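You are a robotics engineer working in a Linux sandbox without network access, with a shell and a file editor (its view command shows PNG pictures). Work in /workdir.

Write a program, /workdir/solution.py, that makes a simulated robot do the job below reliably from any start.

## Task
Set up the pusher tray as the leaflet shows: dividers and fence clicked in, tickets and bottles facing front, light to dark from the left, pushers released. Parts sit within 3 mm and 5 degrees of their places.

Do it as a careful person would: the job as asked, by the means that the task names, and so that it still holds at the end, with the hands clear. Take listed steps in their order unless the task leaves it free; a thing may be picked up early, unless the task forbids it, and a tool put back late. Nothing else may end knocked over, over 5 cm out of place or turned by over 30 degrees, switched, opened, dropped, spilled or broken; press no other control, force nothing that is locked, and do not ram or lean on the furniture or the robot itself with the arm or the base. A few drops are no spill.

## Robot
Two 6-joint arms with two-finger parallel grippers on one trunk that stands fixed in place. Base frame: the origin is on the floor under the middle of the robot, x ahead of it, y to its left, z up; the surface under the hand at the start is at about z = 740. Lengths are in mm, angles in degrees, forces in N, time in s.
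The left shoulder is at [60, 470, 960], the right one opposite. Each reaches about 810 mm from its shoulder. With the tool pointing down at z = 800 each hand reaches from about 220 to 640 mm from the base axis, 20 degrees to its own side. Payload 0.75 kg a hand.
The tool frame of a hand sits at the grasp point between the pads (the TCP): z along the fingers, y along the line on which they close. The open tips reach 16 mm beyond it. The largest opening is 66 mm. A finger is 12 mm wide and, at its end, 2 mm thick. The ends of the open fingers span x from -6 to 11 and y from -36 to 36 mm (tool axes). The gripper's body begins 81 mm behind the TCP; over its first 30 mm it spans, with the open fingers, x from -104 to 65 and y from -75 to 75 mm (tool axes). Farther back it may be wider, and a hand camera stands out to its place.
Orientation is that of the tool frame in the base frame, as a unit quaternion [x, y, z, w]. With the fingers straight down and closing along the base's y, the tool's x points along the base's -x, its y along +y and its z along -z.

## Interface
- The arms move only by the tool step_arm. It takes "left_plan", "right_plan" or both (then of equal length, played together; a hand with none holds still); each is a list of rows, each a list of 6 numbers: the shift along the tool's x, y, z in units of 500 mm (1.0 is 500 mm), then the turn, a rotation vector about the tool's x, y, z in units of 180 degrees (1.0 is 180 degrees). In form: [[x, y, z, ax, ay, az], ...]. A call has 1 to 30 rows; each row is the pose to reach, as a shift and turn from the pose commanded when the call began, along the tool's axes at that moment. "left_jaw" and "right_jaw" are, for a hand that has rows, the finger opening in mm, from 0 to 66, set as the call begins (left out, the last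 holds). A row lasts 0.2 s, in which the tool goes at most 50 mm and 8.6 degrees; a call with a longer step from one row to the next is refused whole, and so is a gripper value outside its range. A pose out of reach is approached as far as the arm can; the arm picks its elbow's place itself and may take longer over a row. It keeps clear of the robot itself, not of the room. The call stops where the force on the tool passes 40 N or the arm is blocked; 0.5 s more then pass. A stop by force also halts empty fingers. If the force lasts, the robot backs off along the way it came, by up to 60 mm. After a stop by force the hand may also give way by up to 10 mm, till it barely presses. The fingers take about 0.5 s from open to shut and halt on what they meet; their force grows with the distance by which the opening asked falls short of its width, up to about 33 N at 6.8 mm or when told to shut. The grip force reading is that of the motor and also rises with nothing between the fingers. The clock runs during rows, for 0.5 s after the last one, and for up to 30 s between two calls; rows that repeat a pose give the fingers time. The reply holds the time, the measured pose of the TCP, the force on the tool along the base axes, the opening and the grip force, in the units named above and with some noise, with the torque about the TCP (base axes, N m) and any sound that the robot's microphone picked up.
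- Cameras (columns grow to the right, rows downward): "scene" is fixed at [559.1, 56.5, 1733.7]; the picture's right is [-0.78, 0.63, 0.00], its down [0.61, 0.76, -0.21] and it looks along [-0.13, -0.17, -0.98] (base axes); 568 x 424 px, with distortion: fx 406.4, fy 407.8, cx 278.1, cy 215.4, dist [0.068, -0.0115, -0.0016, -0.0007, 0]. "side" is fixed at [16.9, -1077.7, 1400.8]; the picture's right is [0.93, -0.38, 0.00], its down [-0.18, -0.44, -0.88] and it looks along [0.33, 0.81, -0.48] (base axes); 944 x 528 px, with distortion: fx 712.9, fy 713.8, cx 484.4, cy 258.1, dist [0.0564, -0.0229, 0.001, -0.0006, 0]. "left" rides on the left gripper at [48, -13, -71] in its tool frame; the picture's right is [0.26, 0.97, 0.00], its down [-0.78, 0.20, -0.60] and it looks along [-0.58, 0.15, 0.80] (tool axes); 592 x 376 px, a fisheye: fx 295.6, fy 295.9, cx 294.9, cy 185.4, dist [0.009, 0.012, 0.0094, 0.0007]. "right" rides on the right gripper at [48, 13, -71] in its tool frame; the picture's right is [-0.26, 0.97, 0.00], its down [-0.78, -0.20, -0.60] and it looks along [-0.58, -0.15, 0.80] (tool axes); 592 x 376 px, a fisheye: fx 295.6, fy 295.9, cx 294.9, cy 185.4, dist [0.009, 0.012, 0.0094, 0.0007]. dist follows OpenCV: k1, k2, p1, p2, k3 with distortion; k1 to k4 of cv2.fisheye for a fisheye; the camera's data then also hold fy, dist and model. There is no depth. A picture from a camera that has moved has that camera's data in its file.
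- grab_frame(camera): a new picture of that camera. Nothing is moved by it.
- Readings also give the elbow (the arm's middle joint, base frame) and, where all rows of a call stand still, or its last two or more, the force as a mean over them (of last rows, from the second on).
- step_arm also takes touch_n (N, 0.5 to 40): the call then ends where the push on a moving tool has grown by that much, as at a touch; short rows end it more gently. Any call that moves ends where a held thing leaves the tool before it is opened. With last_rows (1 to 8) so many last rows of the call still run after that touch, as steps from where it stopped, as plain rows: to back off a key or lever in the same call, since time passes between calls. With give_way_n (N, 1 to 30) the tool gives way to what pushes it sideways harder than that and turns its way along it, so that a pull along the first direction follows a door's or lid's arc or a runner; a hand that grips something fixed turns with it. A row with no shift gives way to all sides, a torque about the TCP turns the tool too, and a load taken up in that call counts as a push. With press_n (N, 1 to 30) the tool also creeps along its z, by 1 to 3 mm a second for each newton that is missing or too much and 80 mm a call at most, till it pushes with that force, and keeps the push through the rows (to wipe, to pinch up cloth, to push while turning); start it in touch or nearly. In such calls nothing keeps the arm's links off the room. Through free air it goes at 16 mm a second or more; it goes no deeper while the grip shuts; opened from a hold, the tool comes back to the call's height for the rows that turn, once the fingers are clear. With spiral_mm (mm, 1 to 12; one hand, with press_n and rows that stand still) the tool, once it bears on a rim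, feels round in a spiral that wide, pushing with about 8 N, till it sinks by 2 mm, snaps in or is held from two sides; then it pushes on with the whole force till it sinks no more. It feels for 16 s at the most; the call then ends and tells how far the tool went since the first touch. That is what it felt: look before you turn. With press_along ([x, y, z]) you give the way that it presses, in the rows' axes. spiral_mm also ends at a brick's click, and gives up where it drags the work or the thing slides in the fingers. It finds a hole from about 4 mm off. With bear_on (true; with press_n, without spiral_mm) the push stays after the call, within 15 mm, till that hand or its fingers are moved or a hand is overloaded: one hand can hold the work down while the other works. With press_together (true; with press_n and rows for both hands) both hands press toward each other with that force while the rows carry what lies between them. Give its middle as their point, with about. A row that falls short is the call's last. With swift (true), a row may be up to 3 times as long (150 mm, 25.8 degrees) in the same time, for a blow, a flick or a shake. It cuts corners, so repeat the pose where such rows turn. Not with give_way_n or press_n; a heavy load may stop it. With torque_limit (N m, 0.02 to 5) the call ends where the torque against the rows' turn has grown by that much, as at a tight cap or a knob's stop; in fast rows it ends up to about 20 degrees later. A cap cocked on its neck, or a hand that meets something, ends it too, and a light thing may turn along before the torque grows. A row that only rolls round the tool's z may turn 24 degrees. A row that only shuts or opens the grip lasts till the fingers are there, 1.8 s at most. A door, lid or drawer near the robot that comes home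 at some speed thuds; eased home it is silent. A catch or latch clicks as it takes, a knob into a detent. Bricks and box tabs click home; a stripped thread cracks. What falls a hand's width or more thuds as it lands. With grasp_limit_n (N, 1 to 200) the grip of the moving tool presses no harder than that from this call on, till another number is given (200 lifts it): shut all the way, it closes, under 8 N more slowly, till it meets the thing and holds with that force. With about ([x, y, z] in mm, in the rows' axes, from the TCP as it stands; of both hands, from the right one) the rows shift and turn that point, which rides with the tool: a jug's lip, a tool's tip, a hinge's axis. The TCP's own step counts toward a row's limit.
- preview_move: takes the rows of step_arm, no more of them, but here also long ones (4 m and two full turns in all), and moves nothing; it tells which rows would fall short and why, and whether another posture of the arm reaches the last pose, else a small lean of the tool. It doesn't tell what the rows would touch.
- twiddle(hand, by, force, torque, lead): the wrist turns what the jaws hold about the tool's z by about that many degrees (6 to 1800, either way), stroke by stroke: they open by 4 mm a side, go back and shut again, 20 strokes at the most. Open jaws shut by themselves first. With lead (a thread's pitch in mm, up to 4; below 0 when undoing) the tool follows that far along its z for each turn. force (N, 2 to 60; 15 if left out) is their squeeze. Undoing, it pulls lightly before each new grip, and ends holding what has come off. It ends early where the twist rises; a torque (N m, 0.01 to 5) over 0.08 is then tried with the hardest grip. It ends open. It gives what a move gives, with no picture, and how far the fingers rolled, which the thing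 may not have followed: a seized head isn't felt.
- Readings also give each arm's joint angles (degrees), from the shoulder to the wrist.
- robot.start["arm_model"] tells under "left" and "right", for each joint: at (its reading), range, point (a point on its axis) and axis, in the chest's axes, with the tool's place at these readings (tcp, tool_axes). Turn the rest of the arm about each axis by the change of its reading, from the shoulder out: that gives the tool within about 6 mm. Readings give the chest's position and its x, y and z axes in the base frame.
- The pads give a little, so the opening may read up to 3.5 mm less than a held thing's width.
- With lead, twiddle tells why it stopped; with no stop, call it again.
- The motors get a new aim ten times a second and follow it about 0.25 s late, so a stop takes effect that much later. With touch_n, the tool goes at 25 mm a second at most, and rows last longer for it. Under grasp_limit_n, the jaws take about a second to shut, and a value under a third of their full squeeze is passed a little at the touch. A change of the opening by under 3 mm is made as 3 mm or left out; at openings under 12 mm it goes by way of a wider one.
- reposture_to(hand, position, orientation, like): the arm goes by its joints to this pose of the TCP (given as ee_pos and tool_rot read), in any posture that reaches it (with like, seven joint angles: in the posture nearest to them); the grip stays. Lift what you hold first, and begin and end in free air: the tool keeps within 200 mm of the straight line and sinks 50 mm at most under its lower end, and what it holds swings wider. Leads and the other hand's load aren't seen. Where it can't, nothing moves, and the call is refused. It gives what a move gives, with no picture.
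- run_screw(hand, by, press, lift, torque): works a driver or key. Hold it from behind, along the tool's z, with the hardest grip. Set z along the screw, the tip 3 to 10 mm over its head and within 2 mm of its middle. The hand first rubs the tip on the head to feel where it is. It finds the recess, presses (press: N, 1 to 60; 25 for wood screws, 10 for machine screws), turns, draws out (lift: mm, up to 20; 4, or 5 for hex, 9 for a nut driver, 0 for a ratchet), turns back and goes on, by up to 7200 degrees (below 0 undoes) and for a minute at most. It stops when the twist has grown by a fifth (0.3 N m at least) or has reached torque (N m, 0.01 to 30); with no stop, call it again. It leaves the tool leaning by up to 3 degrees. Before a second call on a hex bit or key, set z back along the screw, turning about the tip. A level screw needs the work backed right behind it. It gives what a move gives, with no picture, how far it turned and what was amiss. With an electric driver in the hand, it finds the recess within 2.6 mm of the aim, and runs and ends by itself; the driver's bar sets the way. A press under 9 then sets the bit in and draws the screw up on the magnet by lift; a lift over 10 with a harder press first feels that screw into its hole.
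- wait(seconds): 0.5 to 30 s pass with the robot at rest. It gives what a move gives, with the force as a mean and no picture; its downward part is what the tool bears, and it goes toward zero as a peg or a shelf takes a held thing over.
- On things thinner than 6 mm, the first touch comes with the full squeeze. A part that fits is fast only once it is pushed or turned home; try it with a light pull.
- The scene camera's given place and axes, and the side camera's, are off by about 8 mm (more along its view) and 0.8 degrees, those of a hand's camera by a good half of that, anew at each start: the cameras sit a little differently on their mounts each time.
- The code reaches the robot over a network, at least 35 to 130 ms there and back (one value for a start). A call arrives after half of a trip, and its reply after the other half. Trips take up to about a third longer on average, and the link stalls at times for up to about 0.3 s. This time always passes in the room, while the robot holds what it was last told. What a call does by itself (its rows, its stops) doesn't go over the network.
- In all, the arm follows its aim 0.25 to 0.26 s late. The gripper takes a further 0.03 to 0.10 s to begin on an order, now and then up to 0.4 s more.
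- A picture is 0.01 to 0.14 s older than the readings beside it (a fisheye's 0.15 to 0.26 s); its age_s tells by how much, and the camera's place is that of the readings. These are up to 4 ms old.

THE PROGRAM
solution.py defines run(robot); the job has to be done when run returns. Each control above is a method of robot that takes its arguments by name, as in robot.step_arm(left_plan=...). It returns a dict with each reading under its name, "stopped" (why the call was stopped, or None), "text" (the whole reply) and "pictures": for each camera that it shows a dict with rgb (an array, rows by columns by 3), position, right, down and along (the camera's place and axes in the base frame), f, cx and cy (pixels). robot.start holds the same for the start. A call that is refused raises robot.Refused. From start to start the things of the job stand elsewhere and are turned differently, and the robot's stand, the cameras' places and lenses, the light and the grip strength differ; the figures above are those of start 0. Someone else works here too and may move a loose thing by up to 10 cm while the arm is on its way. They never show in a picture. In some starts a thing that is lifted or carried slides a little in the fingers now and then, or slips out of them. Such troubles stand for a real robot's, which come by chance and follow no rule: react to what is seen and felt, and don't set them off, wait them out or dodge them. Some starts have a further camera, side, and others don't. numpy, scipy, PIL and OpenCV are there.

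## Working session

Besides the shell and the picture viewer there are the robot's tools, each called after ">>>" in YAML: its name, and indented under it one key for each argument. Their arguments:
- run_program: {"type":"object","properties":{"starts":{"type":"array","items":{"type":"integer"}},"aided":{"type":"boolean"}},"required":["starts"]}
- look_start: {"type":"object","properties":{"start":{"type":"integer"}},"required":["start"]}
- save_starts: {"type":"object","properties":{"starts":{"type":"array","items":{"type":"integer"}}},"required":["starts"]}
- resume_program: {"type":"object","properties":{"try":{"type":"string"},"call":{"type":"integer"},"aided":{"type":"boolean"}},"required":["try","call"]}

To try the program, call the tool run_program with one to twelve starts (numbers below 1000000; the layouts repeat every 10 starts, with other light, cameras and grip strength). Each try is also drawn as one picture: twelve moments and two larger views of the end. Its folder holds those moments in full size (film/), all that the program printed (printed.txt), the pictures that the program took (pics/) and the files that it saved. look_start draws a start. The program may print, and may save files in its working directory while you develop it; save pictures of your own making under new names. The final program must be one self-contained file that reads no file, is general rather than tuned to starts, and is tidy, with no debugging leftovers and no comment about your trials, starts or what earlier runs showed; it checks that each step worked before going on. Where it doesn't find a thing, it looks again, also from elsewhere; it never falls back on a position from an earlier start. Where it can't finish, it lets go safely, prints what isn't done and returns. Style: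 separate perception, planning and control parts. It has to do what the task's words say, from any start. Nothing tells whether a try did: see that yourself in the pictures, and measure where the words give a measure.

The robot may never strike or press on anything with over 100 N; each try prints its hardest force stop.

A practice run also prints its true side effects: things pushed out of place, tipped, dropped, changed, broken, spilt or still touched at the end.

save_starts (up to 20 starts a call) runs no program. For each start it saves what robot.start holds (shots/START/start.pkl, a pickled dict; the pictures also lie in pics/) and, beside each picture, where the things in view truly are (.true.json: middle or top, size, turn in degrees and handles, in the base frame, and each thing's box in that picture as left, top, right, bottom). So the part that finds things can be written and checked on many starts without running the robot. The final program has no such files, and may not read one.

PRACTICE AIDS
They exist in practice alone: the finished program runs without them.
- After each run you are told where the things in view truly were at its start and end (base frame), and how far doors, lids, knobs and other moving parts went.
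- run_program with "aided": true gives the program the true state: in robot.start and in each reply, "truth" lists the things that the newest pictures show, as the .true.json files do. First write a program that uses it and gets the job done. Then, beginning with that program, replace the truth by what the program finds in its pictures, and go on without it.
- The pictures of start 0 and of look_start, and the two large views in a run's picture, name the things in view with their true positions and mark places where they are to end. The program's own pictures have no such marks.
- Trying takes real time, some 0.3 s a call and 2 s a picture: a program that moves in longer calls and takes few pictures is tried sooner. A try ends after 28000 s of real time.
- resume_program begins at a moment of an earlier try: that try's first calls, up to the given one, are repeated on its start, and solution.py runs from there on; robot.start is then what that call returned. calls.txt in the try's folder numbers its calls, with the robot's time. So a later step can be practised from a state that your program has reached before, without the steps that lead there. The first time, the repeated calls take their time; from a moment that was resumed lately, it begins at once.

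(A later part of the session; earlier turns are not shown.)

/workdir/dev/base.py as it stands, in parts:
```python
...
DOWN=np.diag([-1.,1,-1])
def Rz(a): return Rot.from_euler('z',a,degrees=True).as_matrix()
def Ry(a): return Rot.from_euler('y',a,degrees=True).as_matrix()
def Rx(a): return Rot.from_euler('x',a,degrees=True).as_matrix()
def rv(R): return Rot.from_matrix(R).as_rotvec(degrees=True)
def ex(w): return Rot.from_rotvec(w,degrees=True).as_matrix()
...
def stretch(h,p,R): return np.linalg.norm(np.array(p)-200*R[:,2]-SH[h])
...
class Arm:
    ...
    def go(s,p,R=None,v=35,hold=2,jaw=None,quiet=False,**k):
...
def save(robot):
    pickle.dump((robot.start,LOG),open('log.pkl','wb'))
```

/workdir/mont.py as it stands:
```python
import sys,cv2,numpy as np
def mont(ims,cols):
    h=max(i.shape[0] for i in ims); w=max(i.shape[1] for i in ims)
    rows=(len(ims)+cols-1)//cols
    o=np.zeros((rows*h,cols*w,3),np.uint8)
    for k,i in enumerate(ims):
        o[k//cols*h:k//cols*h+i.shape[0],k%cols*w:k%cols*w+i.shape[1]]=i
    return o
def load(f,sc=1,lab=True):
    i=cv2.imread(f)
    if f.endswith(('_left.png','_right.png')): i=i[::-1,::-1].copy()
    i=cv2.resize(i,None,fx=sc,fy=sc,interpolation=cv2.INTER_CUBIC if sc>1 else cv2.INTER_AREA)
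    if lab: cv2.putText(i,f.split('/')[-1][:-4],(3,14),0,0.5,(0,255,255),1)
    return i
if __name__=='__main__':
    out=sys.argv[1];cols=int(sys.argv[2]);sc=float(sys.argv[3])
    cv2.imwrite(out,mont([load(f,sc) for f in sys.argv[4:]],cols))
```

>>> run_program:
  starts: [0]

```text
start 0: the program ran to its end; ended at 62 s after 52 calls; force stops 0; side effects: none; picture: runs/003_start0/film.png
truly, at the start (base frame, mm): pusher tray middle [392.0, -78.0, 749.0], turned -89.0 degrees; ivory price ticket middle [304.0, 185.0, 766.0], turned -102.0 degrees; flat ivory foundation bottle middle [321.0, -238.0, 787.0], turned -72.0 degrees; flat ivory foundation bottle middle [421.0, -391.0, 787.0], turned -77.0 degrees; flat ivory foundation bottle middle [468.0, -303.0, 787.0], turned -112.0 degrees; tan price ticket middle [290.0, 117.0, 766.0], turned -102.0 degrees; flat tan foundation bottle middle [316.0, -303.0, 787.0], turned -100.0 degrees; flat tan foundation bottle middle [377.0, -241.0, 787.0], turned -86.0 degrees; flat tan foundation bottle middle [591.0, -313.0, 787.0], turned -78.0 degrees; cocoa price ticket middle [319.0, 254.0, 766.0], turned -102.0 degrees; flat cocoa foundation bottle middle [332.0, -377.0, 787.0], turned -74.0 degrees; flat cocoa foundation bottle middle [380.0, -310.0, 787.0], turned -77.0 degrees; flat cocoa foundation bottle middle [554.0, -189.0, 787.0], turned -91.0 degrees; lane divider middle [514.0, 277.0, 759.0], turned -67.0 degrees; lane divider middle [507.0, 207.0, 759.0], turned -84.0 degrees; lane divider middle [492.0, 149.0, 759.0], turned -95.0 degrees
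truly, at the end (base frame, mm): pusher tray middle [392.0, -78.0, 749.0], turned -89.0 degrees; ivory price ticket middle [304.0, 185.0, 766.0], turned -102.0 degrees; flat ivory foundation bottle middle [321.0, -238.0, 787.0], turned -72.0 degrees; flat ivory foundation bottle middle [421.0, -391.0, 787.0], turned -77.0 degrees; flat ivory foundation bottle middle [468.0, -303.0, 787.0], turned -112.0 degrees; tan price ticket middle [290.0, 117.0, 766.0], turned -102.0 degrees; flat tan foundation bottle middle [316.0, -303.0, 787.0], turned -100.0 degrees; flat tan foundation bottle middle [377.0, -241.0, 787.0], turned -86.0 degrees; flat tan foundation bottle middle [591.0, -313.0, 787.0], turned -78.0 degrees; cocoa price ticket middle [319.0, 254.0, 766.0], turned -102.0 degrees; flat cocoa foundation bottle middle [332.0, -377.0, 787.0], turned -74.0 degrees; flat cocoa foundation bottle middle [380.0, -310.0, 787.0], turned -77.0 degrees; flat cocoa foundation bottle middle [554.0, -189.0, 787.0], turned -91.0 degrees; lane divider middle [514.0, 277.0, 759.0], turned -67.0 degrees; lane divider middle [507.0, 207.0, 759.0], turned -84.0 degrees; lane divider middle [492.0, 149.0, 759.0], turned -95.0 degrees
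left cmd [ 300.  330. 1000.] err [-0.2 -2.  -1.7] [-0.6  0.  -0.2] None [3.3, -3.4, 2.1] 66.0
right cmd [ 560. -100.  900.] err [-1.9 -1.3  0.3] [-0.8  0.5  0.2] None [-10.7, -10.3, 0.2] 66.0
right cmd [ 620. -130.  880.] err [ 0.  -1.1 -1.3] [-0.4  0.3 -0.5] None [-16.0, -11.3, -0.8] 66.0
right cmd [ 650. -130.  900.] err [0.2 4.3 2.4] [ 0.3 -0.1  0.1] None [2.8, 2.3, 3.7] 66.0
right cmd [640. -90. 910.] err [  1.   -2.3 -18.3] [-0.9  1.4 -0.3] None [20.9, 13.7, -1.6] 66.0
right cmd [ 560. -100.  900.] err [  1.6   1.1 -13. ] [-0.8  0.8  0.3] None [14.3, 12.2, -1.7] 66.0
right cmd [ 470. -130.  880.] err [ 0.3 -2.7  1.4] [-0.3  0.3 -0.5] None [-11.9, -9.0, -1.3] 66.0
right cmd [ 490. -130.  840.] err [ 0.   0.7 -0.1] [-0.4  0.6 -0.3] None [-12.2, -9.4, 0.7] 66.0
right cmd [ 490. -130.  880.] err [ -1.   -1.  -14.5] [-1.3  1.6 -0.2] None [0.0, 0.4, -4.8] 66.0
right cmd [ 480. -130.  860.] err [  1.2  -2.6 -10. ] [-0.9  1.1 -0.8] None [2.2, 2.2, -2.4] 66.0
right cmd [ 470. -110.  840.] err [ 1.3 -1.6  1.2] [-0.1  0.1 -0.2] None [-13.6, -11.0, 0.0] 66.0
right cmd [ 470. -130.  880.] err [ 2.6 -1.1 -9.9] [-0.8  1.   0.3] None [12.9, 10.1, -0.9] 66.0
right cmd [ 400. -200.  920.] err [ 0.4  4.2 -5.2] [-0.5  0.5  0.7] None [8.5, 8.1, -0.2] 66.0
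right cmd [ 330. -330. 1000.] err [1.  2.4 0.5] [ 0.  -0.1  0. ] None [6.5, 4.4, 1.1] 66.0
left cmd [560. 100. 930.] err [-0.3  2.2  0.2] [-0.3  0.8  0.3] None [-8.6, 10.0, -1.0] 66.0
left cmd [630.  80. 940.] err [-0.8 -1.1  0.3] [-0.3  0.2  0.1] None [-6.7, 3.6, 0.1] 66.0
left cmd [640.  60. 950.] err [-2.6 -2.1 -1.1] [-0.1  0.8  0.1] None [-13.5, 9.0, -0.6] 66.0
left cmd [560. 100. 930.] err [  0.8   0.7 -12.6] [0.5 1.2 0.3] None [11.7, -11.5, -1.1] 66.0
```

```bash
cd /workdir && P=runs/003_start0/pics; ls $P/*.png | xargs -n1 basename | tr '\n' ' '; ls runs/003_start0; F=($(ls $P/*_right.png | tail -n +2)); G=($(ls $P/*_left.png | tail -n +2)); python3 mont.py v/a.png 2 1.5 ${F[2]} ${F[3]} ${G[1]} ${G[2]};  python3 mont.py v/b.png 2 1.5 ${F[5]} ${F[6]} ${F[8]} ${F[9]}
```

```text
000_left.png 000_right.png 000_scene.png 000_side.png 005_right.png 008_right.png 012_right.png 015_right.png 019_right.png 023_right.png 026_right.png 030_right.png 033_right.png 037_right.png 041_right.png 044_right.png 048_right.png 052_left.png 055_left.png 059_left.png 062_left.png calls.txt
film
film.png
log.pkl
pics
printed.txt
solution.py
```

View /workdir/v/a.png

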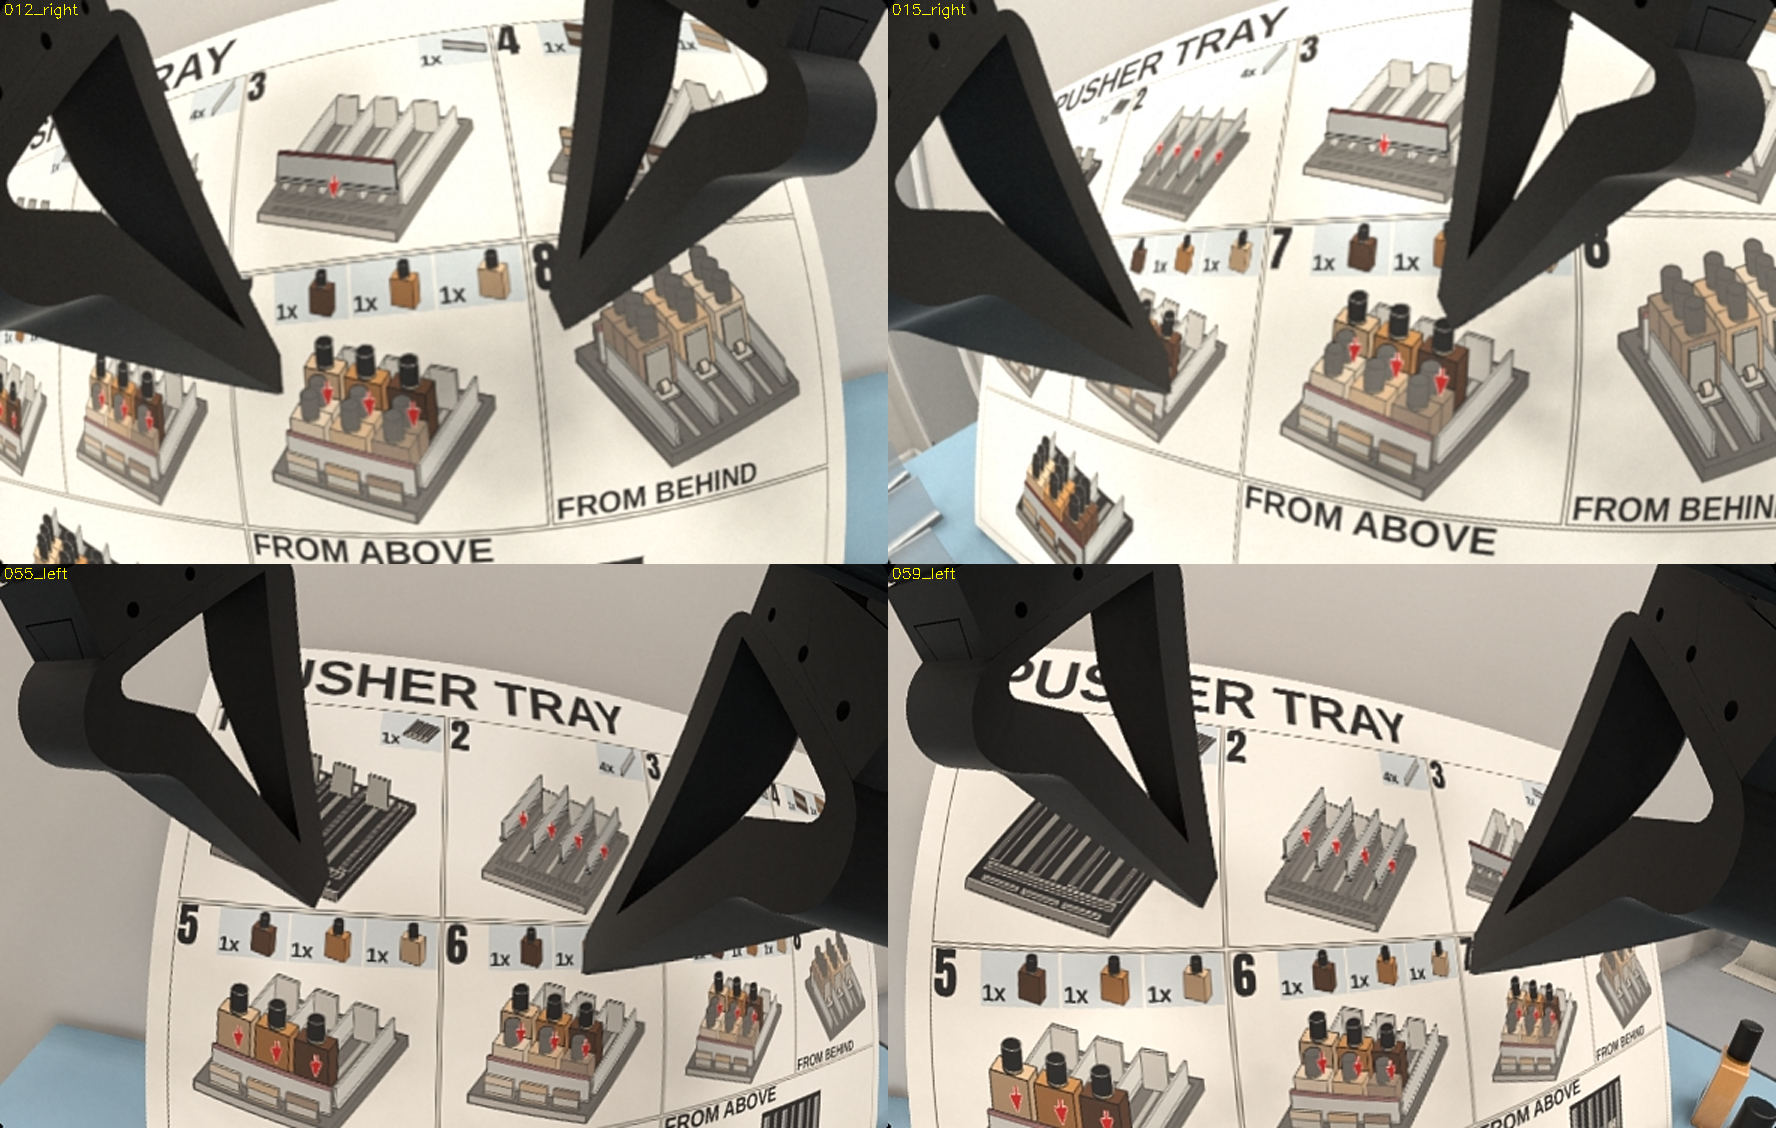

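View /workdir/v/b.png

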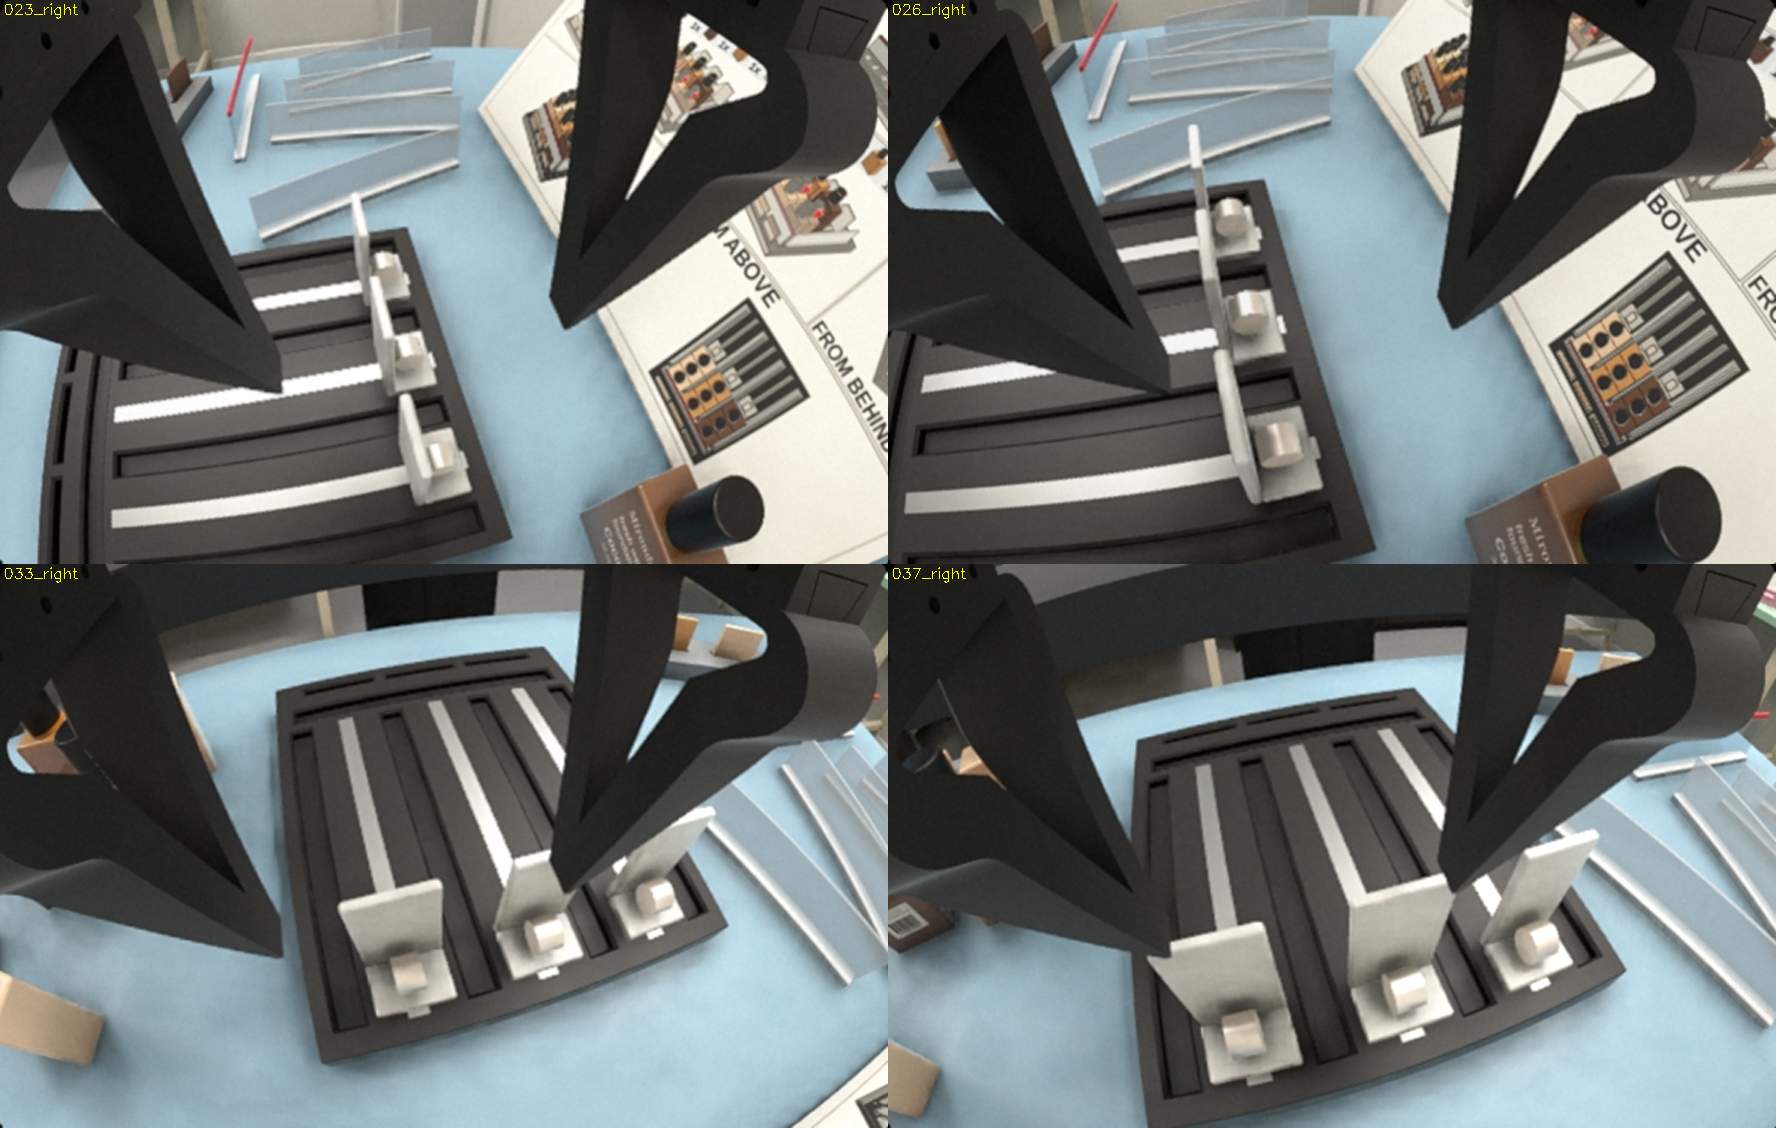

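```bash
cd /workdir && cat > dev/cam.py <<'E'
class Cam:
    def __init__(s,p):
        s.rgb=p['rgb'];s.f=np.array([p['f'],p.get('fy',p['f'])]);s.c=np.array([p['cx'],p['cy']]);s.k=np.array(p['dist'],float);s.fish=p['model']=='fisheye'
        R=np.c_[p['right'],p['down'],p['along']];u,_,vt=np.linalg.svd(R)
        s.T=np.eye(4);s.T[:3,:3]=u@vt;s.T[:3,3]=p['position']
    def proj(s,P):
        P=np.asarray(P,float)
        if s.fish:
            r=np.hypot(P[...,0],P[...,1])+1e-9;t=np.arctan2(r,P[...,2]);t2=np.minimum(t*t,2.5);k=s.k
            d=t*(1+t2*(k[0]+t2*(k[1]+t2*(k[2]+t2*k[3]))))
            return P[...,:2]*(d/r)[...,None]*s.f+s.c
        x=P[...,0]/P[...,2];y=P[...,1]/P[...,2];r2=x*x+y*y;k=s.k;g=1+r2*(k[0]+r2*(k[1]+r2*k[4]))
        return np.stack([x*g+2*k[2]*x*y+k[3]*(r2+2*x*x),y*g+k[2]*(r2+2*y*y)+2*k[3]*x*y],-1)*s.f+s.c
    def ray(s,uv):
        m=(np.asarray(uv,float)-s.c)/s.f
        if s.fish:
            d=np.linalg.norm(m,axis=-1)+1e-9;t=d.copy();k=s.k
            for _ in range(12):
                t2=t*t;t=d/(1+t2*(k[0]+t2*(k[1]+t2*(k[2]+t2*k[3]))))
            return np.concatenate([m*(np.sin(t)/d)[...,None],np.cos(t)[...,None]],-1)
        q=m.copy()
        for _ in range(12):
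            q=q-((s.proj(np.concatenate([q,np.ones_like(q[...,:1])],-1))-s.c)/s.f-m)
        r=np.concatenate([q,np.ones_like(q[...,:1])],-1);return r/np.linalg.norm(r,axis=-1,keepdims=True)
def H(R=None,p=(0,0,0)):
    T=np.eye(4);T[:3,3]=p
    if R is not None:T[:3,:3]=R
    return T
def inv(T): return H(T[:3,:3].T,-T[:3,:3].T@T[:3,3])
def ap(T,P): return np.asarray(P,float)@T[:3,:3].T+T[:3,3]
def D(x): return H(ex(x[3:6]),x[:3])
E
cat > dev/t.py <<'E'
import sys,json,glob,os
sys.path.insert(0,'/workdir')
exec(open('/workdir/dev/base.py').read());exec(open('/workdir/dev/cam.py').read())
from mont import mont
from scipy.optimize import least_squares
def loadpic(f):
    p=json.load(open(f[:-4]+'.json'));p['rgb']=cv2.imread(f)[...,::-1].copy();return Cam(p)
def show(c,sc=2,gam=1.0):
    im=(255*(c.rgb[...,::-1]/255.)**gam).astype(np.uint8)
    return cv2.resize(im,None,fx=sc,fy=sc,interpolation=cv2.INTER_CUBIC)
def line(im,c,Tco,a,b,col=(0,255,0),sc=2):
    P=ap(Tco,np.linspace(a,b,20));uv=(c.proj(P)+.5)*sc-.5
    cv2.polylines(im,[np.round(uv*16).astype(np.int32)],False,col,1,cv2.LINE_AA,4)
def rect(u0,u1,v0,v1,z): 
    q=[(u0,v0,z),(u1,v0,z),(u1,v1,z),(u0,v1,z)];return [(q[i],q[(i+1)%4]) for i in range(4)]
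def rectify(c,Tco,u0,u1,v0,v1,z,s=5,gam=1):
    U,V=np.meshgrid(np.arange(u1,u0,-1/s),np.arange(v1,v0,-1/s),indexing='ij')
    uv=c.proj(ap(Tco,np.stack([U,V,U*0+z],-1))).astype(np.float32)
    im=(255*(c.rgb[...,::-1]/255.)**gam).astype(np.uint8)
    return cv2.remap(im,uv[...,0],uv[...,1],cv2.INTER_CUBIC)
E
cat > dev/a1.py <<'E'
exec(open('/workdir/dev/t.py').read())
Tt=H(Rz(1),(392,-78,740))
ims=[]
for f in ['runs/002_start0/pics/006_right.png','runs/002_start0/pics/011_right.png','runs/003_start0/pics/033_right.png','runs/003_start0/pics/023_right.png']:
    c=loadpic(f);im=show(c,1.5,.6)
    for a,b in rect(-109,109,-92,92,18): line(im,c,inv(c.T)@Tt,a,b,sc=1.5)
    ims.append(im[::-1,::-1])
cv2.imwrite('v/a.png',mont(ims,2))
E
python3 dev/a1.py
```

```text
(no output)
```

View /workdir/v/a.png

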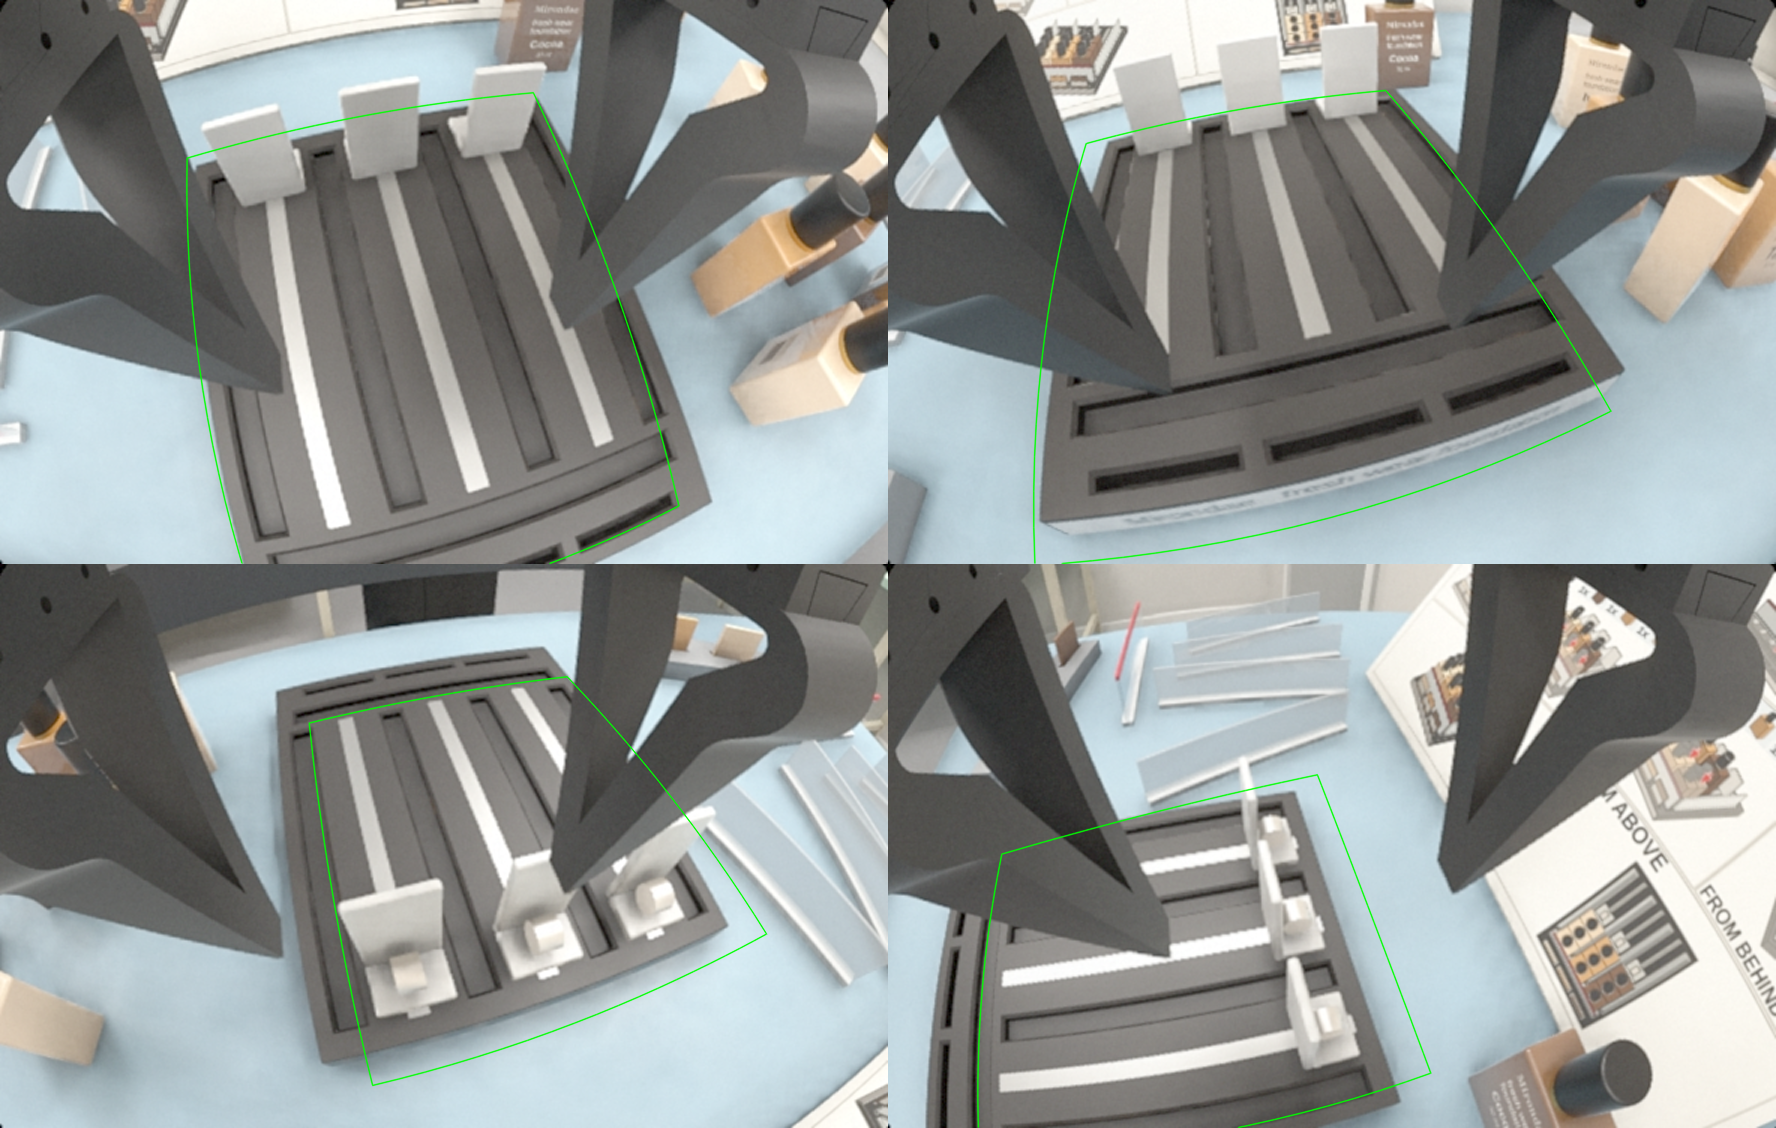

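```bash
cd /workdir && cat > dev/a2.py <<'E'
exec(open('/workdir/dev/t.py').read())
Tt=H(Rz(1),(392,-78,740))
def unm(p,ox,oy,sc=1.5): 
    p=(np.array(p,float)-(ox,oy)+.5)/sc-.5; return np.array([591,375])-p
FL,FR,BL,BR=(-109,92,18),(-109,-92,18),(109,92,18),(109,-92,18)
data=[('runs/002_start0/pics/011_right.png',888,0,[(FL,(1040,520)),(FR,(1624,369)),(BL,(1107,143)),(BR,(1396,93))]),
('runs/003_start0/pics/033_right.png',0,564,[(FR,(276,690)),(FL,(546,648)),(BL,(728,926)),(BR,(322,1063))])]
ims=[]
for f,ox,oy,pts in data:
    c=loadpic(f);P=np.array([a for a,b in pts]);uv=np.array([unm(b,ox,oy) for a,b in pts])
    T0=inv(c.T)@Tt
    r=least_squares(lambda x:(c.proj(ap(D(x)@T0,P))-uv).ravel(),np.zeros(6));print(r.x,r.fun)
    im=rectify(c,D(r.x)@T0,-120,120,-100,100,18,4.5,.6)
    for u in range(-120,121,10): 
        y=int((120-u)*4.5);cv2.line(im,(0,y),(12,y),(0,0,255));cv2.putText(im,str(u),(14,y+4),0,.35,(0,0,255))
    for v in range(-100,101,10): 
        x=int((100-v)*4.5);cv2.line(im,(x,0),(x,12),(0,0,255));cv2.putText(im,str(v),(x-8,24),0,.35,(0,0,255))
    ims.append(im)
cv2.imwrite('v/a.png',mont(ims,2))
E
python3 dev/a2.py
```

```text
[ 0.39 21.22  5.92  3.89 -1.96 -0.52] [ 0.04 -0.06 -0.24 -0.2  -0.85  0.28  1.1   0.06]
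[10.93 -8.4  -2.29 -5.34  2.23  1.71] [-0.42  0.12  0.96  0.2  -0.38 -0.51 -0.07  0.2 ]
```

View /workdir/v/a.png

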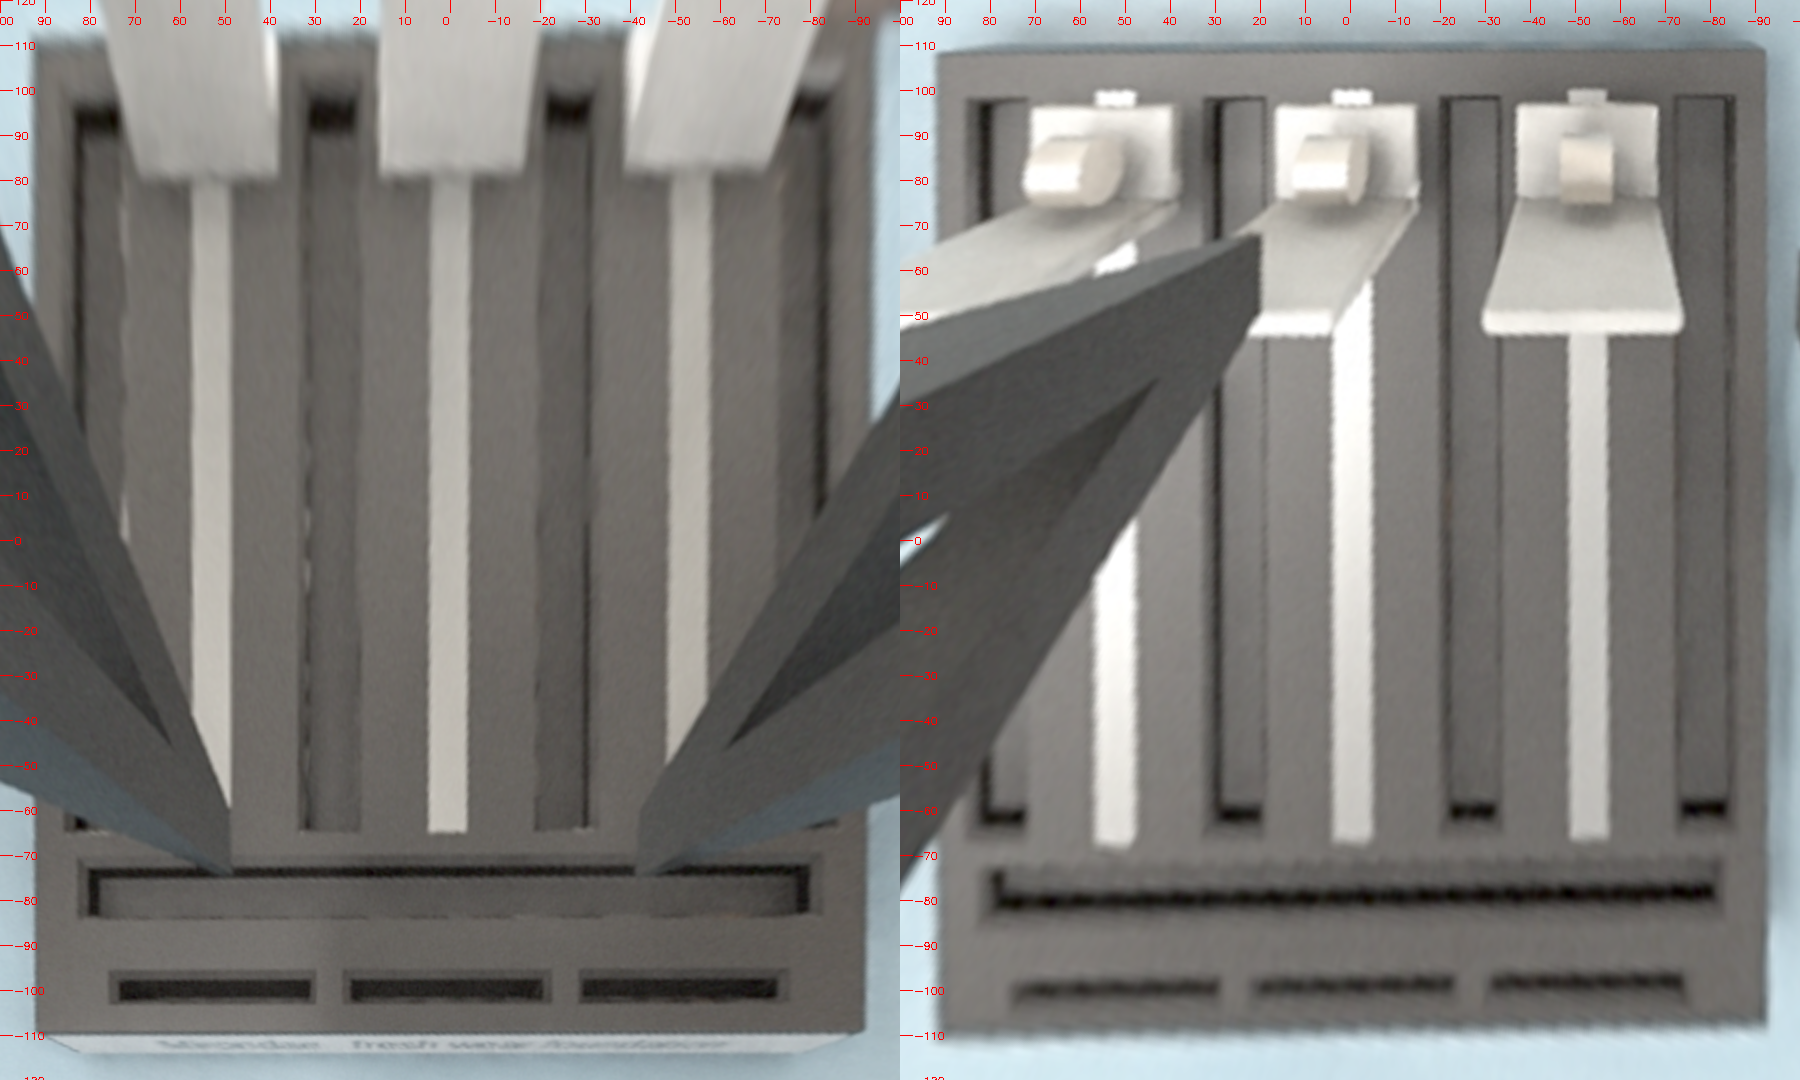

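```bash
cd /workdir && cat > dev/a3.py <<'E'
exec(open('/workdir/dev/t.py').read())
ims=[]
for h in ['left','right']:
    acc=[]
    for s in range(20):
        st=pickle.load(open(f'shots/{s}/start.pkl','rb'));c=Cam(st['pictures'][h])
        Th=H(Rot.from_quat(st[h+'_tool_rot']).as_matrix(),st[h+'_ee_pos'])
        X=inv(Th)@c.T
        if s<6: print(h,s,X[:3,3],rv(X[:3,:3]),c.c,c.f,c.k)
        acc.append((c.rgb.max(2)<75).astype(float))
    ims.append(cv2.resize((np.mean(acc,0)*255).astype(np.uint8)[::-1,::-1],None,fx=1.5,fy=1.5))
cv2.imwrite('v/a.png',np.hstack(ims))
E
python3 dev/a3.py
```

```text
left 0 [ 47.63 -12.52 -70.87] [-30.99 -23.93  72.43] [294.9 185.4] [295.6 295.9] [0.01 0.01 0.01 0.  ]
left 1 [ 47.51 -13.42 -70.65] [-31.14 -24.03  72.41] [294.9 185.4] [295.6 295.9] [0.01 0.01 0.01 0.  ]
left 2 [ 46.46 -12.6  -67.66] [-31.13 -23.95  72.38] [294.9 185.4] [295.6 295.9] [0.01 0.01 0.01 0.  ]
left 3 [ 48.53 -12.67 -70.98] [-31.16 -23.93  72.43] [294.9 185.4] [295.6 295.9] [0.01 0.01 0.01 0.  ]
left 4 [ 48.93 -12.47 -70.97] [-31.27 -23.97  72.38] [294.9 185.4] [295.6 295.9] [0.01 0.01 0.01 0.  ]
left 5 [ 47.45 -13.07 -70.7 ] [-31.22 -23.82  72.57] [294.9 185.4] [295.6 295.9] [0.01 0.01 0.01 0.  ]
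right 0 [ 48.83  12.84 -70.69] [-25.57 -33.45 100.72] [294.9 185.4] [295.6 295.9] [0.01 0.01 0.01 0.  ]
right 1 [ 47.61  13.46 -70.85] [-25.79 -33.49 100.82] [294.9 185.4] [295.6 295.9] [0.01 0.01 0.01 0.  ]
right 2 [ 47.6   12.47 -70.84] [-25.7  -33.5  100.76] [294.9 185.4] [295.6 295.9] [0.01 0.01 0.01 0.  ]
right 3 [ 47.41  12.58 -70.68] [-25.63 -33.36 100.79] [294.9 185.4] [295.6 295.9] [0.01 0.01 0.01 0.  ]
right 4 [ 47.87  11.82 -70.65] [-25.83 -33.49 100.73] [294.9 185.4] [295.6 295.9] [0.01 0.01 0.01 0.  ]
right 5 [ 48.29  13.33 -71.1 ] [-25.73 -33.28 100.87] [294.9 185.4] [295.6 295.9] [0.01 0.01 0.01 0.  ]
```

View /workdir/v/a.png

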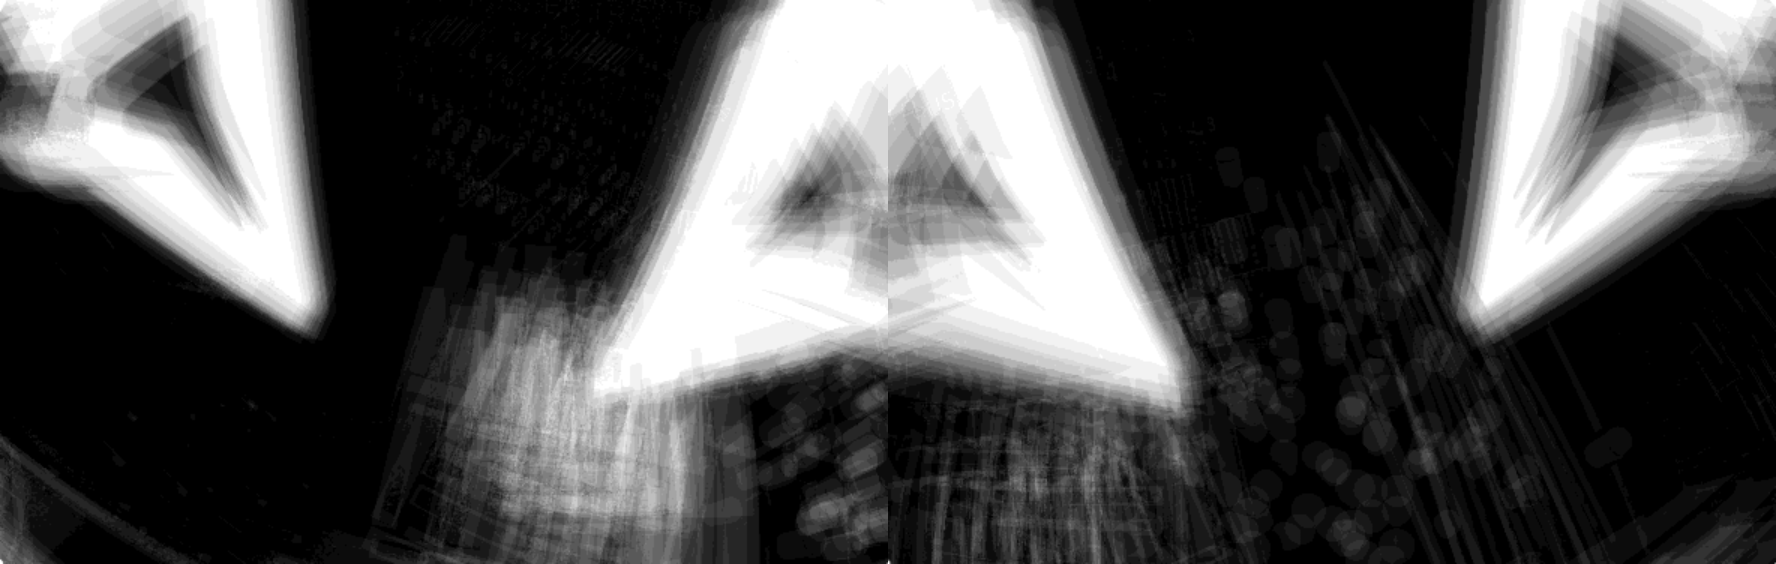

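```bash
cd /workdir && cat dev/base.py - > solution.py <<'E'
def run(robot):
    t=[t for t in robot.start['truth'] if t['name']=='pusher tray'][0] if isinstance(robot.start['truth'],list) else None
    print(type(robot.start['truth']),t)
    c=np.array(t['centre']);rng=np.random.default_rng(int(c[0]))
    L=Arm(robot,'left');R=Arm(robot,'right')
    for A,sg in((L,1),(R,-1)):
        A.go([450,330*sg,1130],Ry(-60)@DOWN,quiet=True)
        for w in (66,54,42,30,18,6,0):
            A.go(A.p,jaw=w,hold=5,quiet=True);A.look('finger')
        A.go([330,380*sg,1000],DOWN,jaw=66,quiet=True)
    for A,sg in((L,1),(R,-1)):
        n=0
        while n<22:
            yaw=rng.choice([0,0,0,90*-sg,90*sg,180*-sg])+rng.uniform(-15,15)
            Q=Rx(-sg*rng.uniform(-5,25))@Ry(-rng.uniform(-10,25))@Rz(yaw)@DOWN
            look=Q@np.array([-.4,0,.9]);look/=np.linalg.norm(look)
            z=rng.uniform(865,900);cam0=Q@np.array([48,0,-71])
            p=c+np.r_[rng.uniform(-50,30),rng.uniform(-40,40),0];p=p-look*((z+cam0[2]-c[2])/-look[2])-cam0
            if stretch(A.h,p,Q)>585 or p[0]>530 or look[2]>-.6: continue
            w=rv(A.R.T@Q)
            if np.linalg.norm(w)>100: A.go(A.p*.5+np.array([360,200*sg,920])*.5,DOWN,quiet=True)
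            A.go(p,Q,hold=3,quiet=True);A.look('tray');n+=1
            if n%11==10:A.go([360,200*sg,920],DOWN,quiet=True)
        Q=Ry(-20)@DOWN if sg>0 else DOWN
        p=np.array([c[0]-30,30 if sg>0 else -90,840])
        A.go([360,200*sg,920],DOWN,quiet=True);A.go(p+[0,0,50],Q,quiet=True);A.go(p,Q,hold=3);A.look('step')
        for d in [(0,1,0)]*4+[(0,-1,0)]*6+[(2,0,0)]*3+[(-2,0,0)]*4+[(0,0,4)]*4+[(0,0,-4)]*4:
            A.go(A.p+np.array(d),hold=2);A.look('step')
        A.go(p+[0,0,80],Q,quiet=True)
        A.go([330,380*sg,1000],DOWN,quiet=True)
    save(robot)
E
```

```text
(no output)
```

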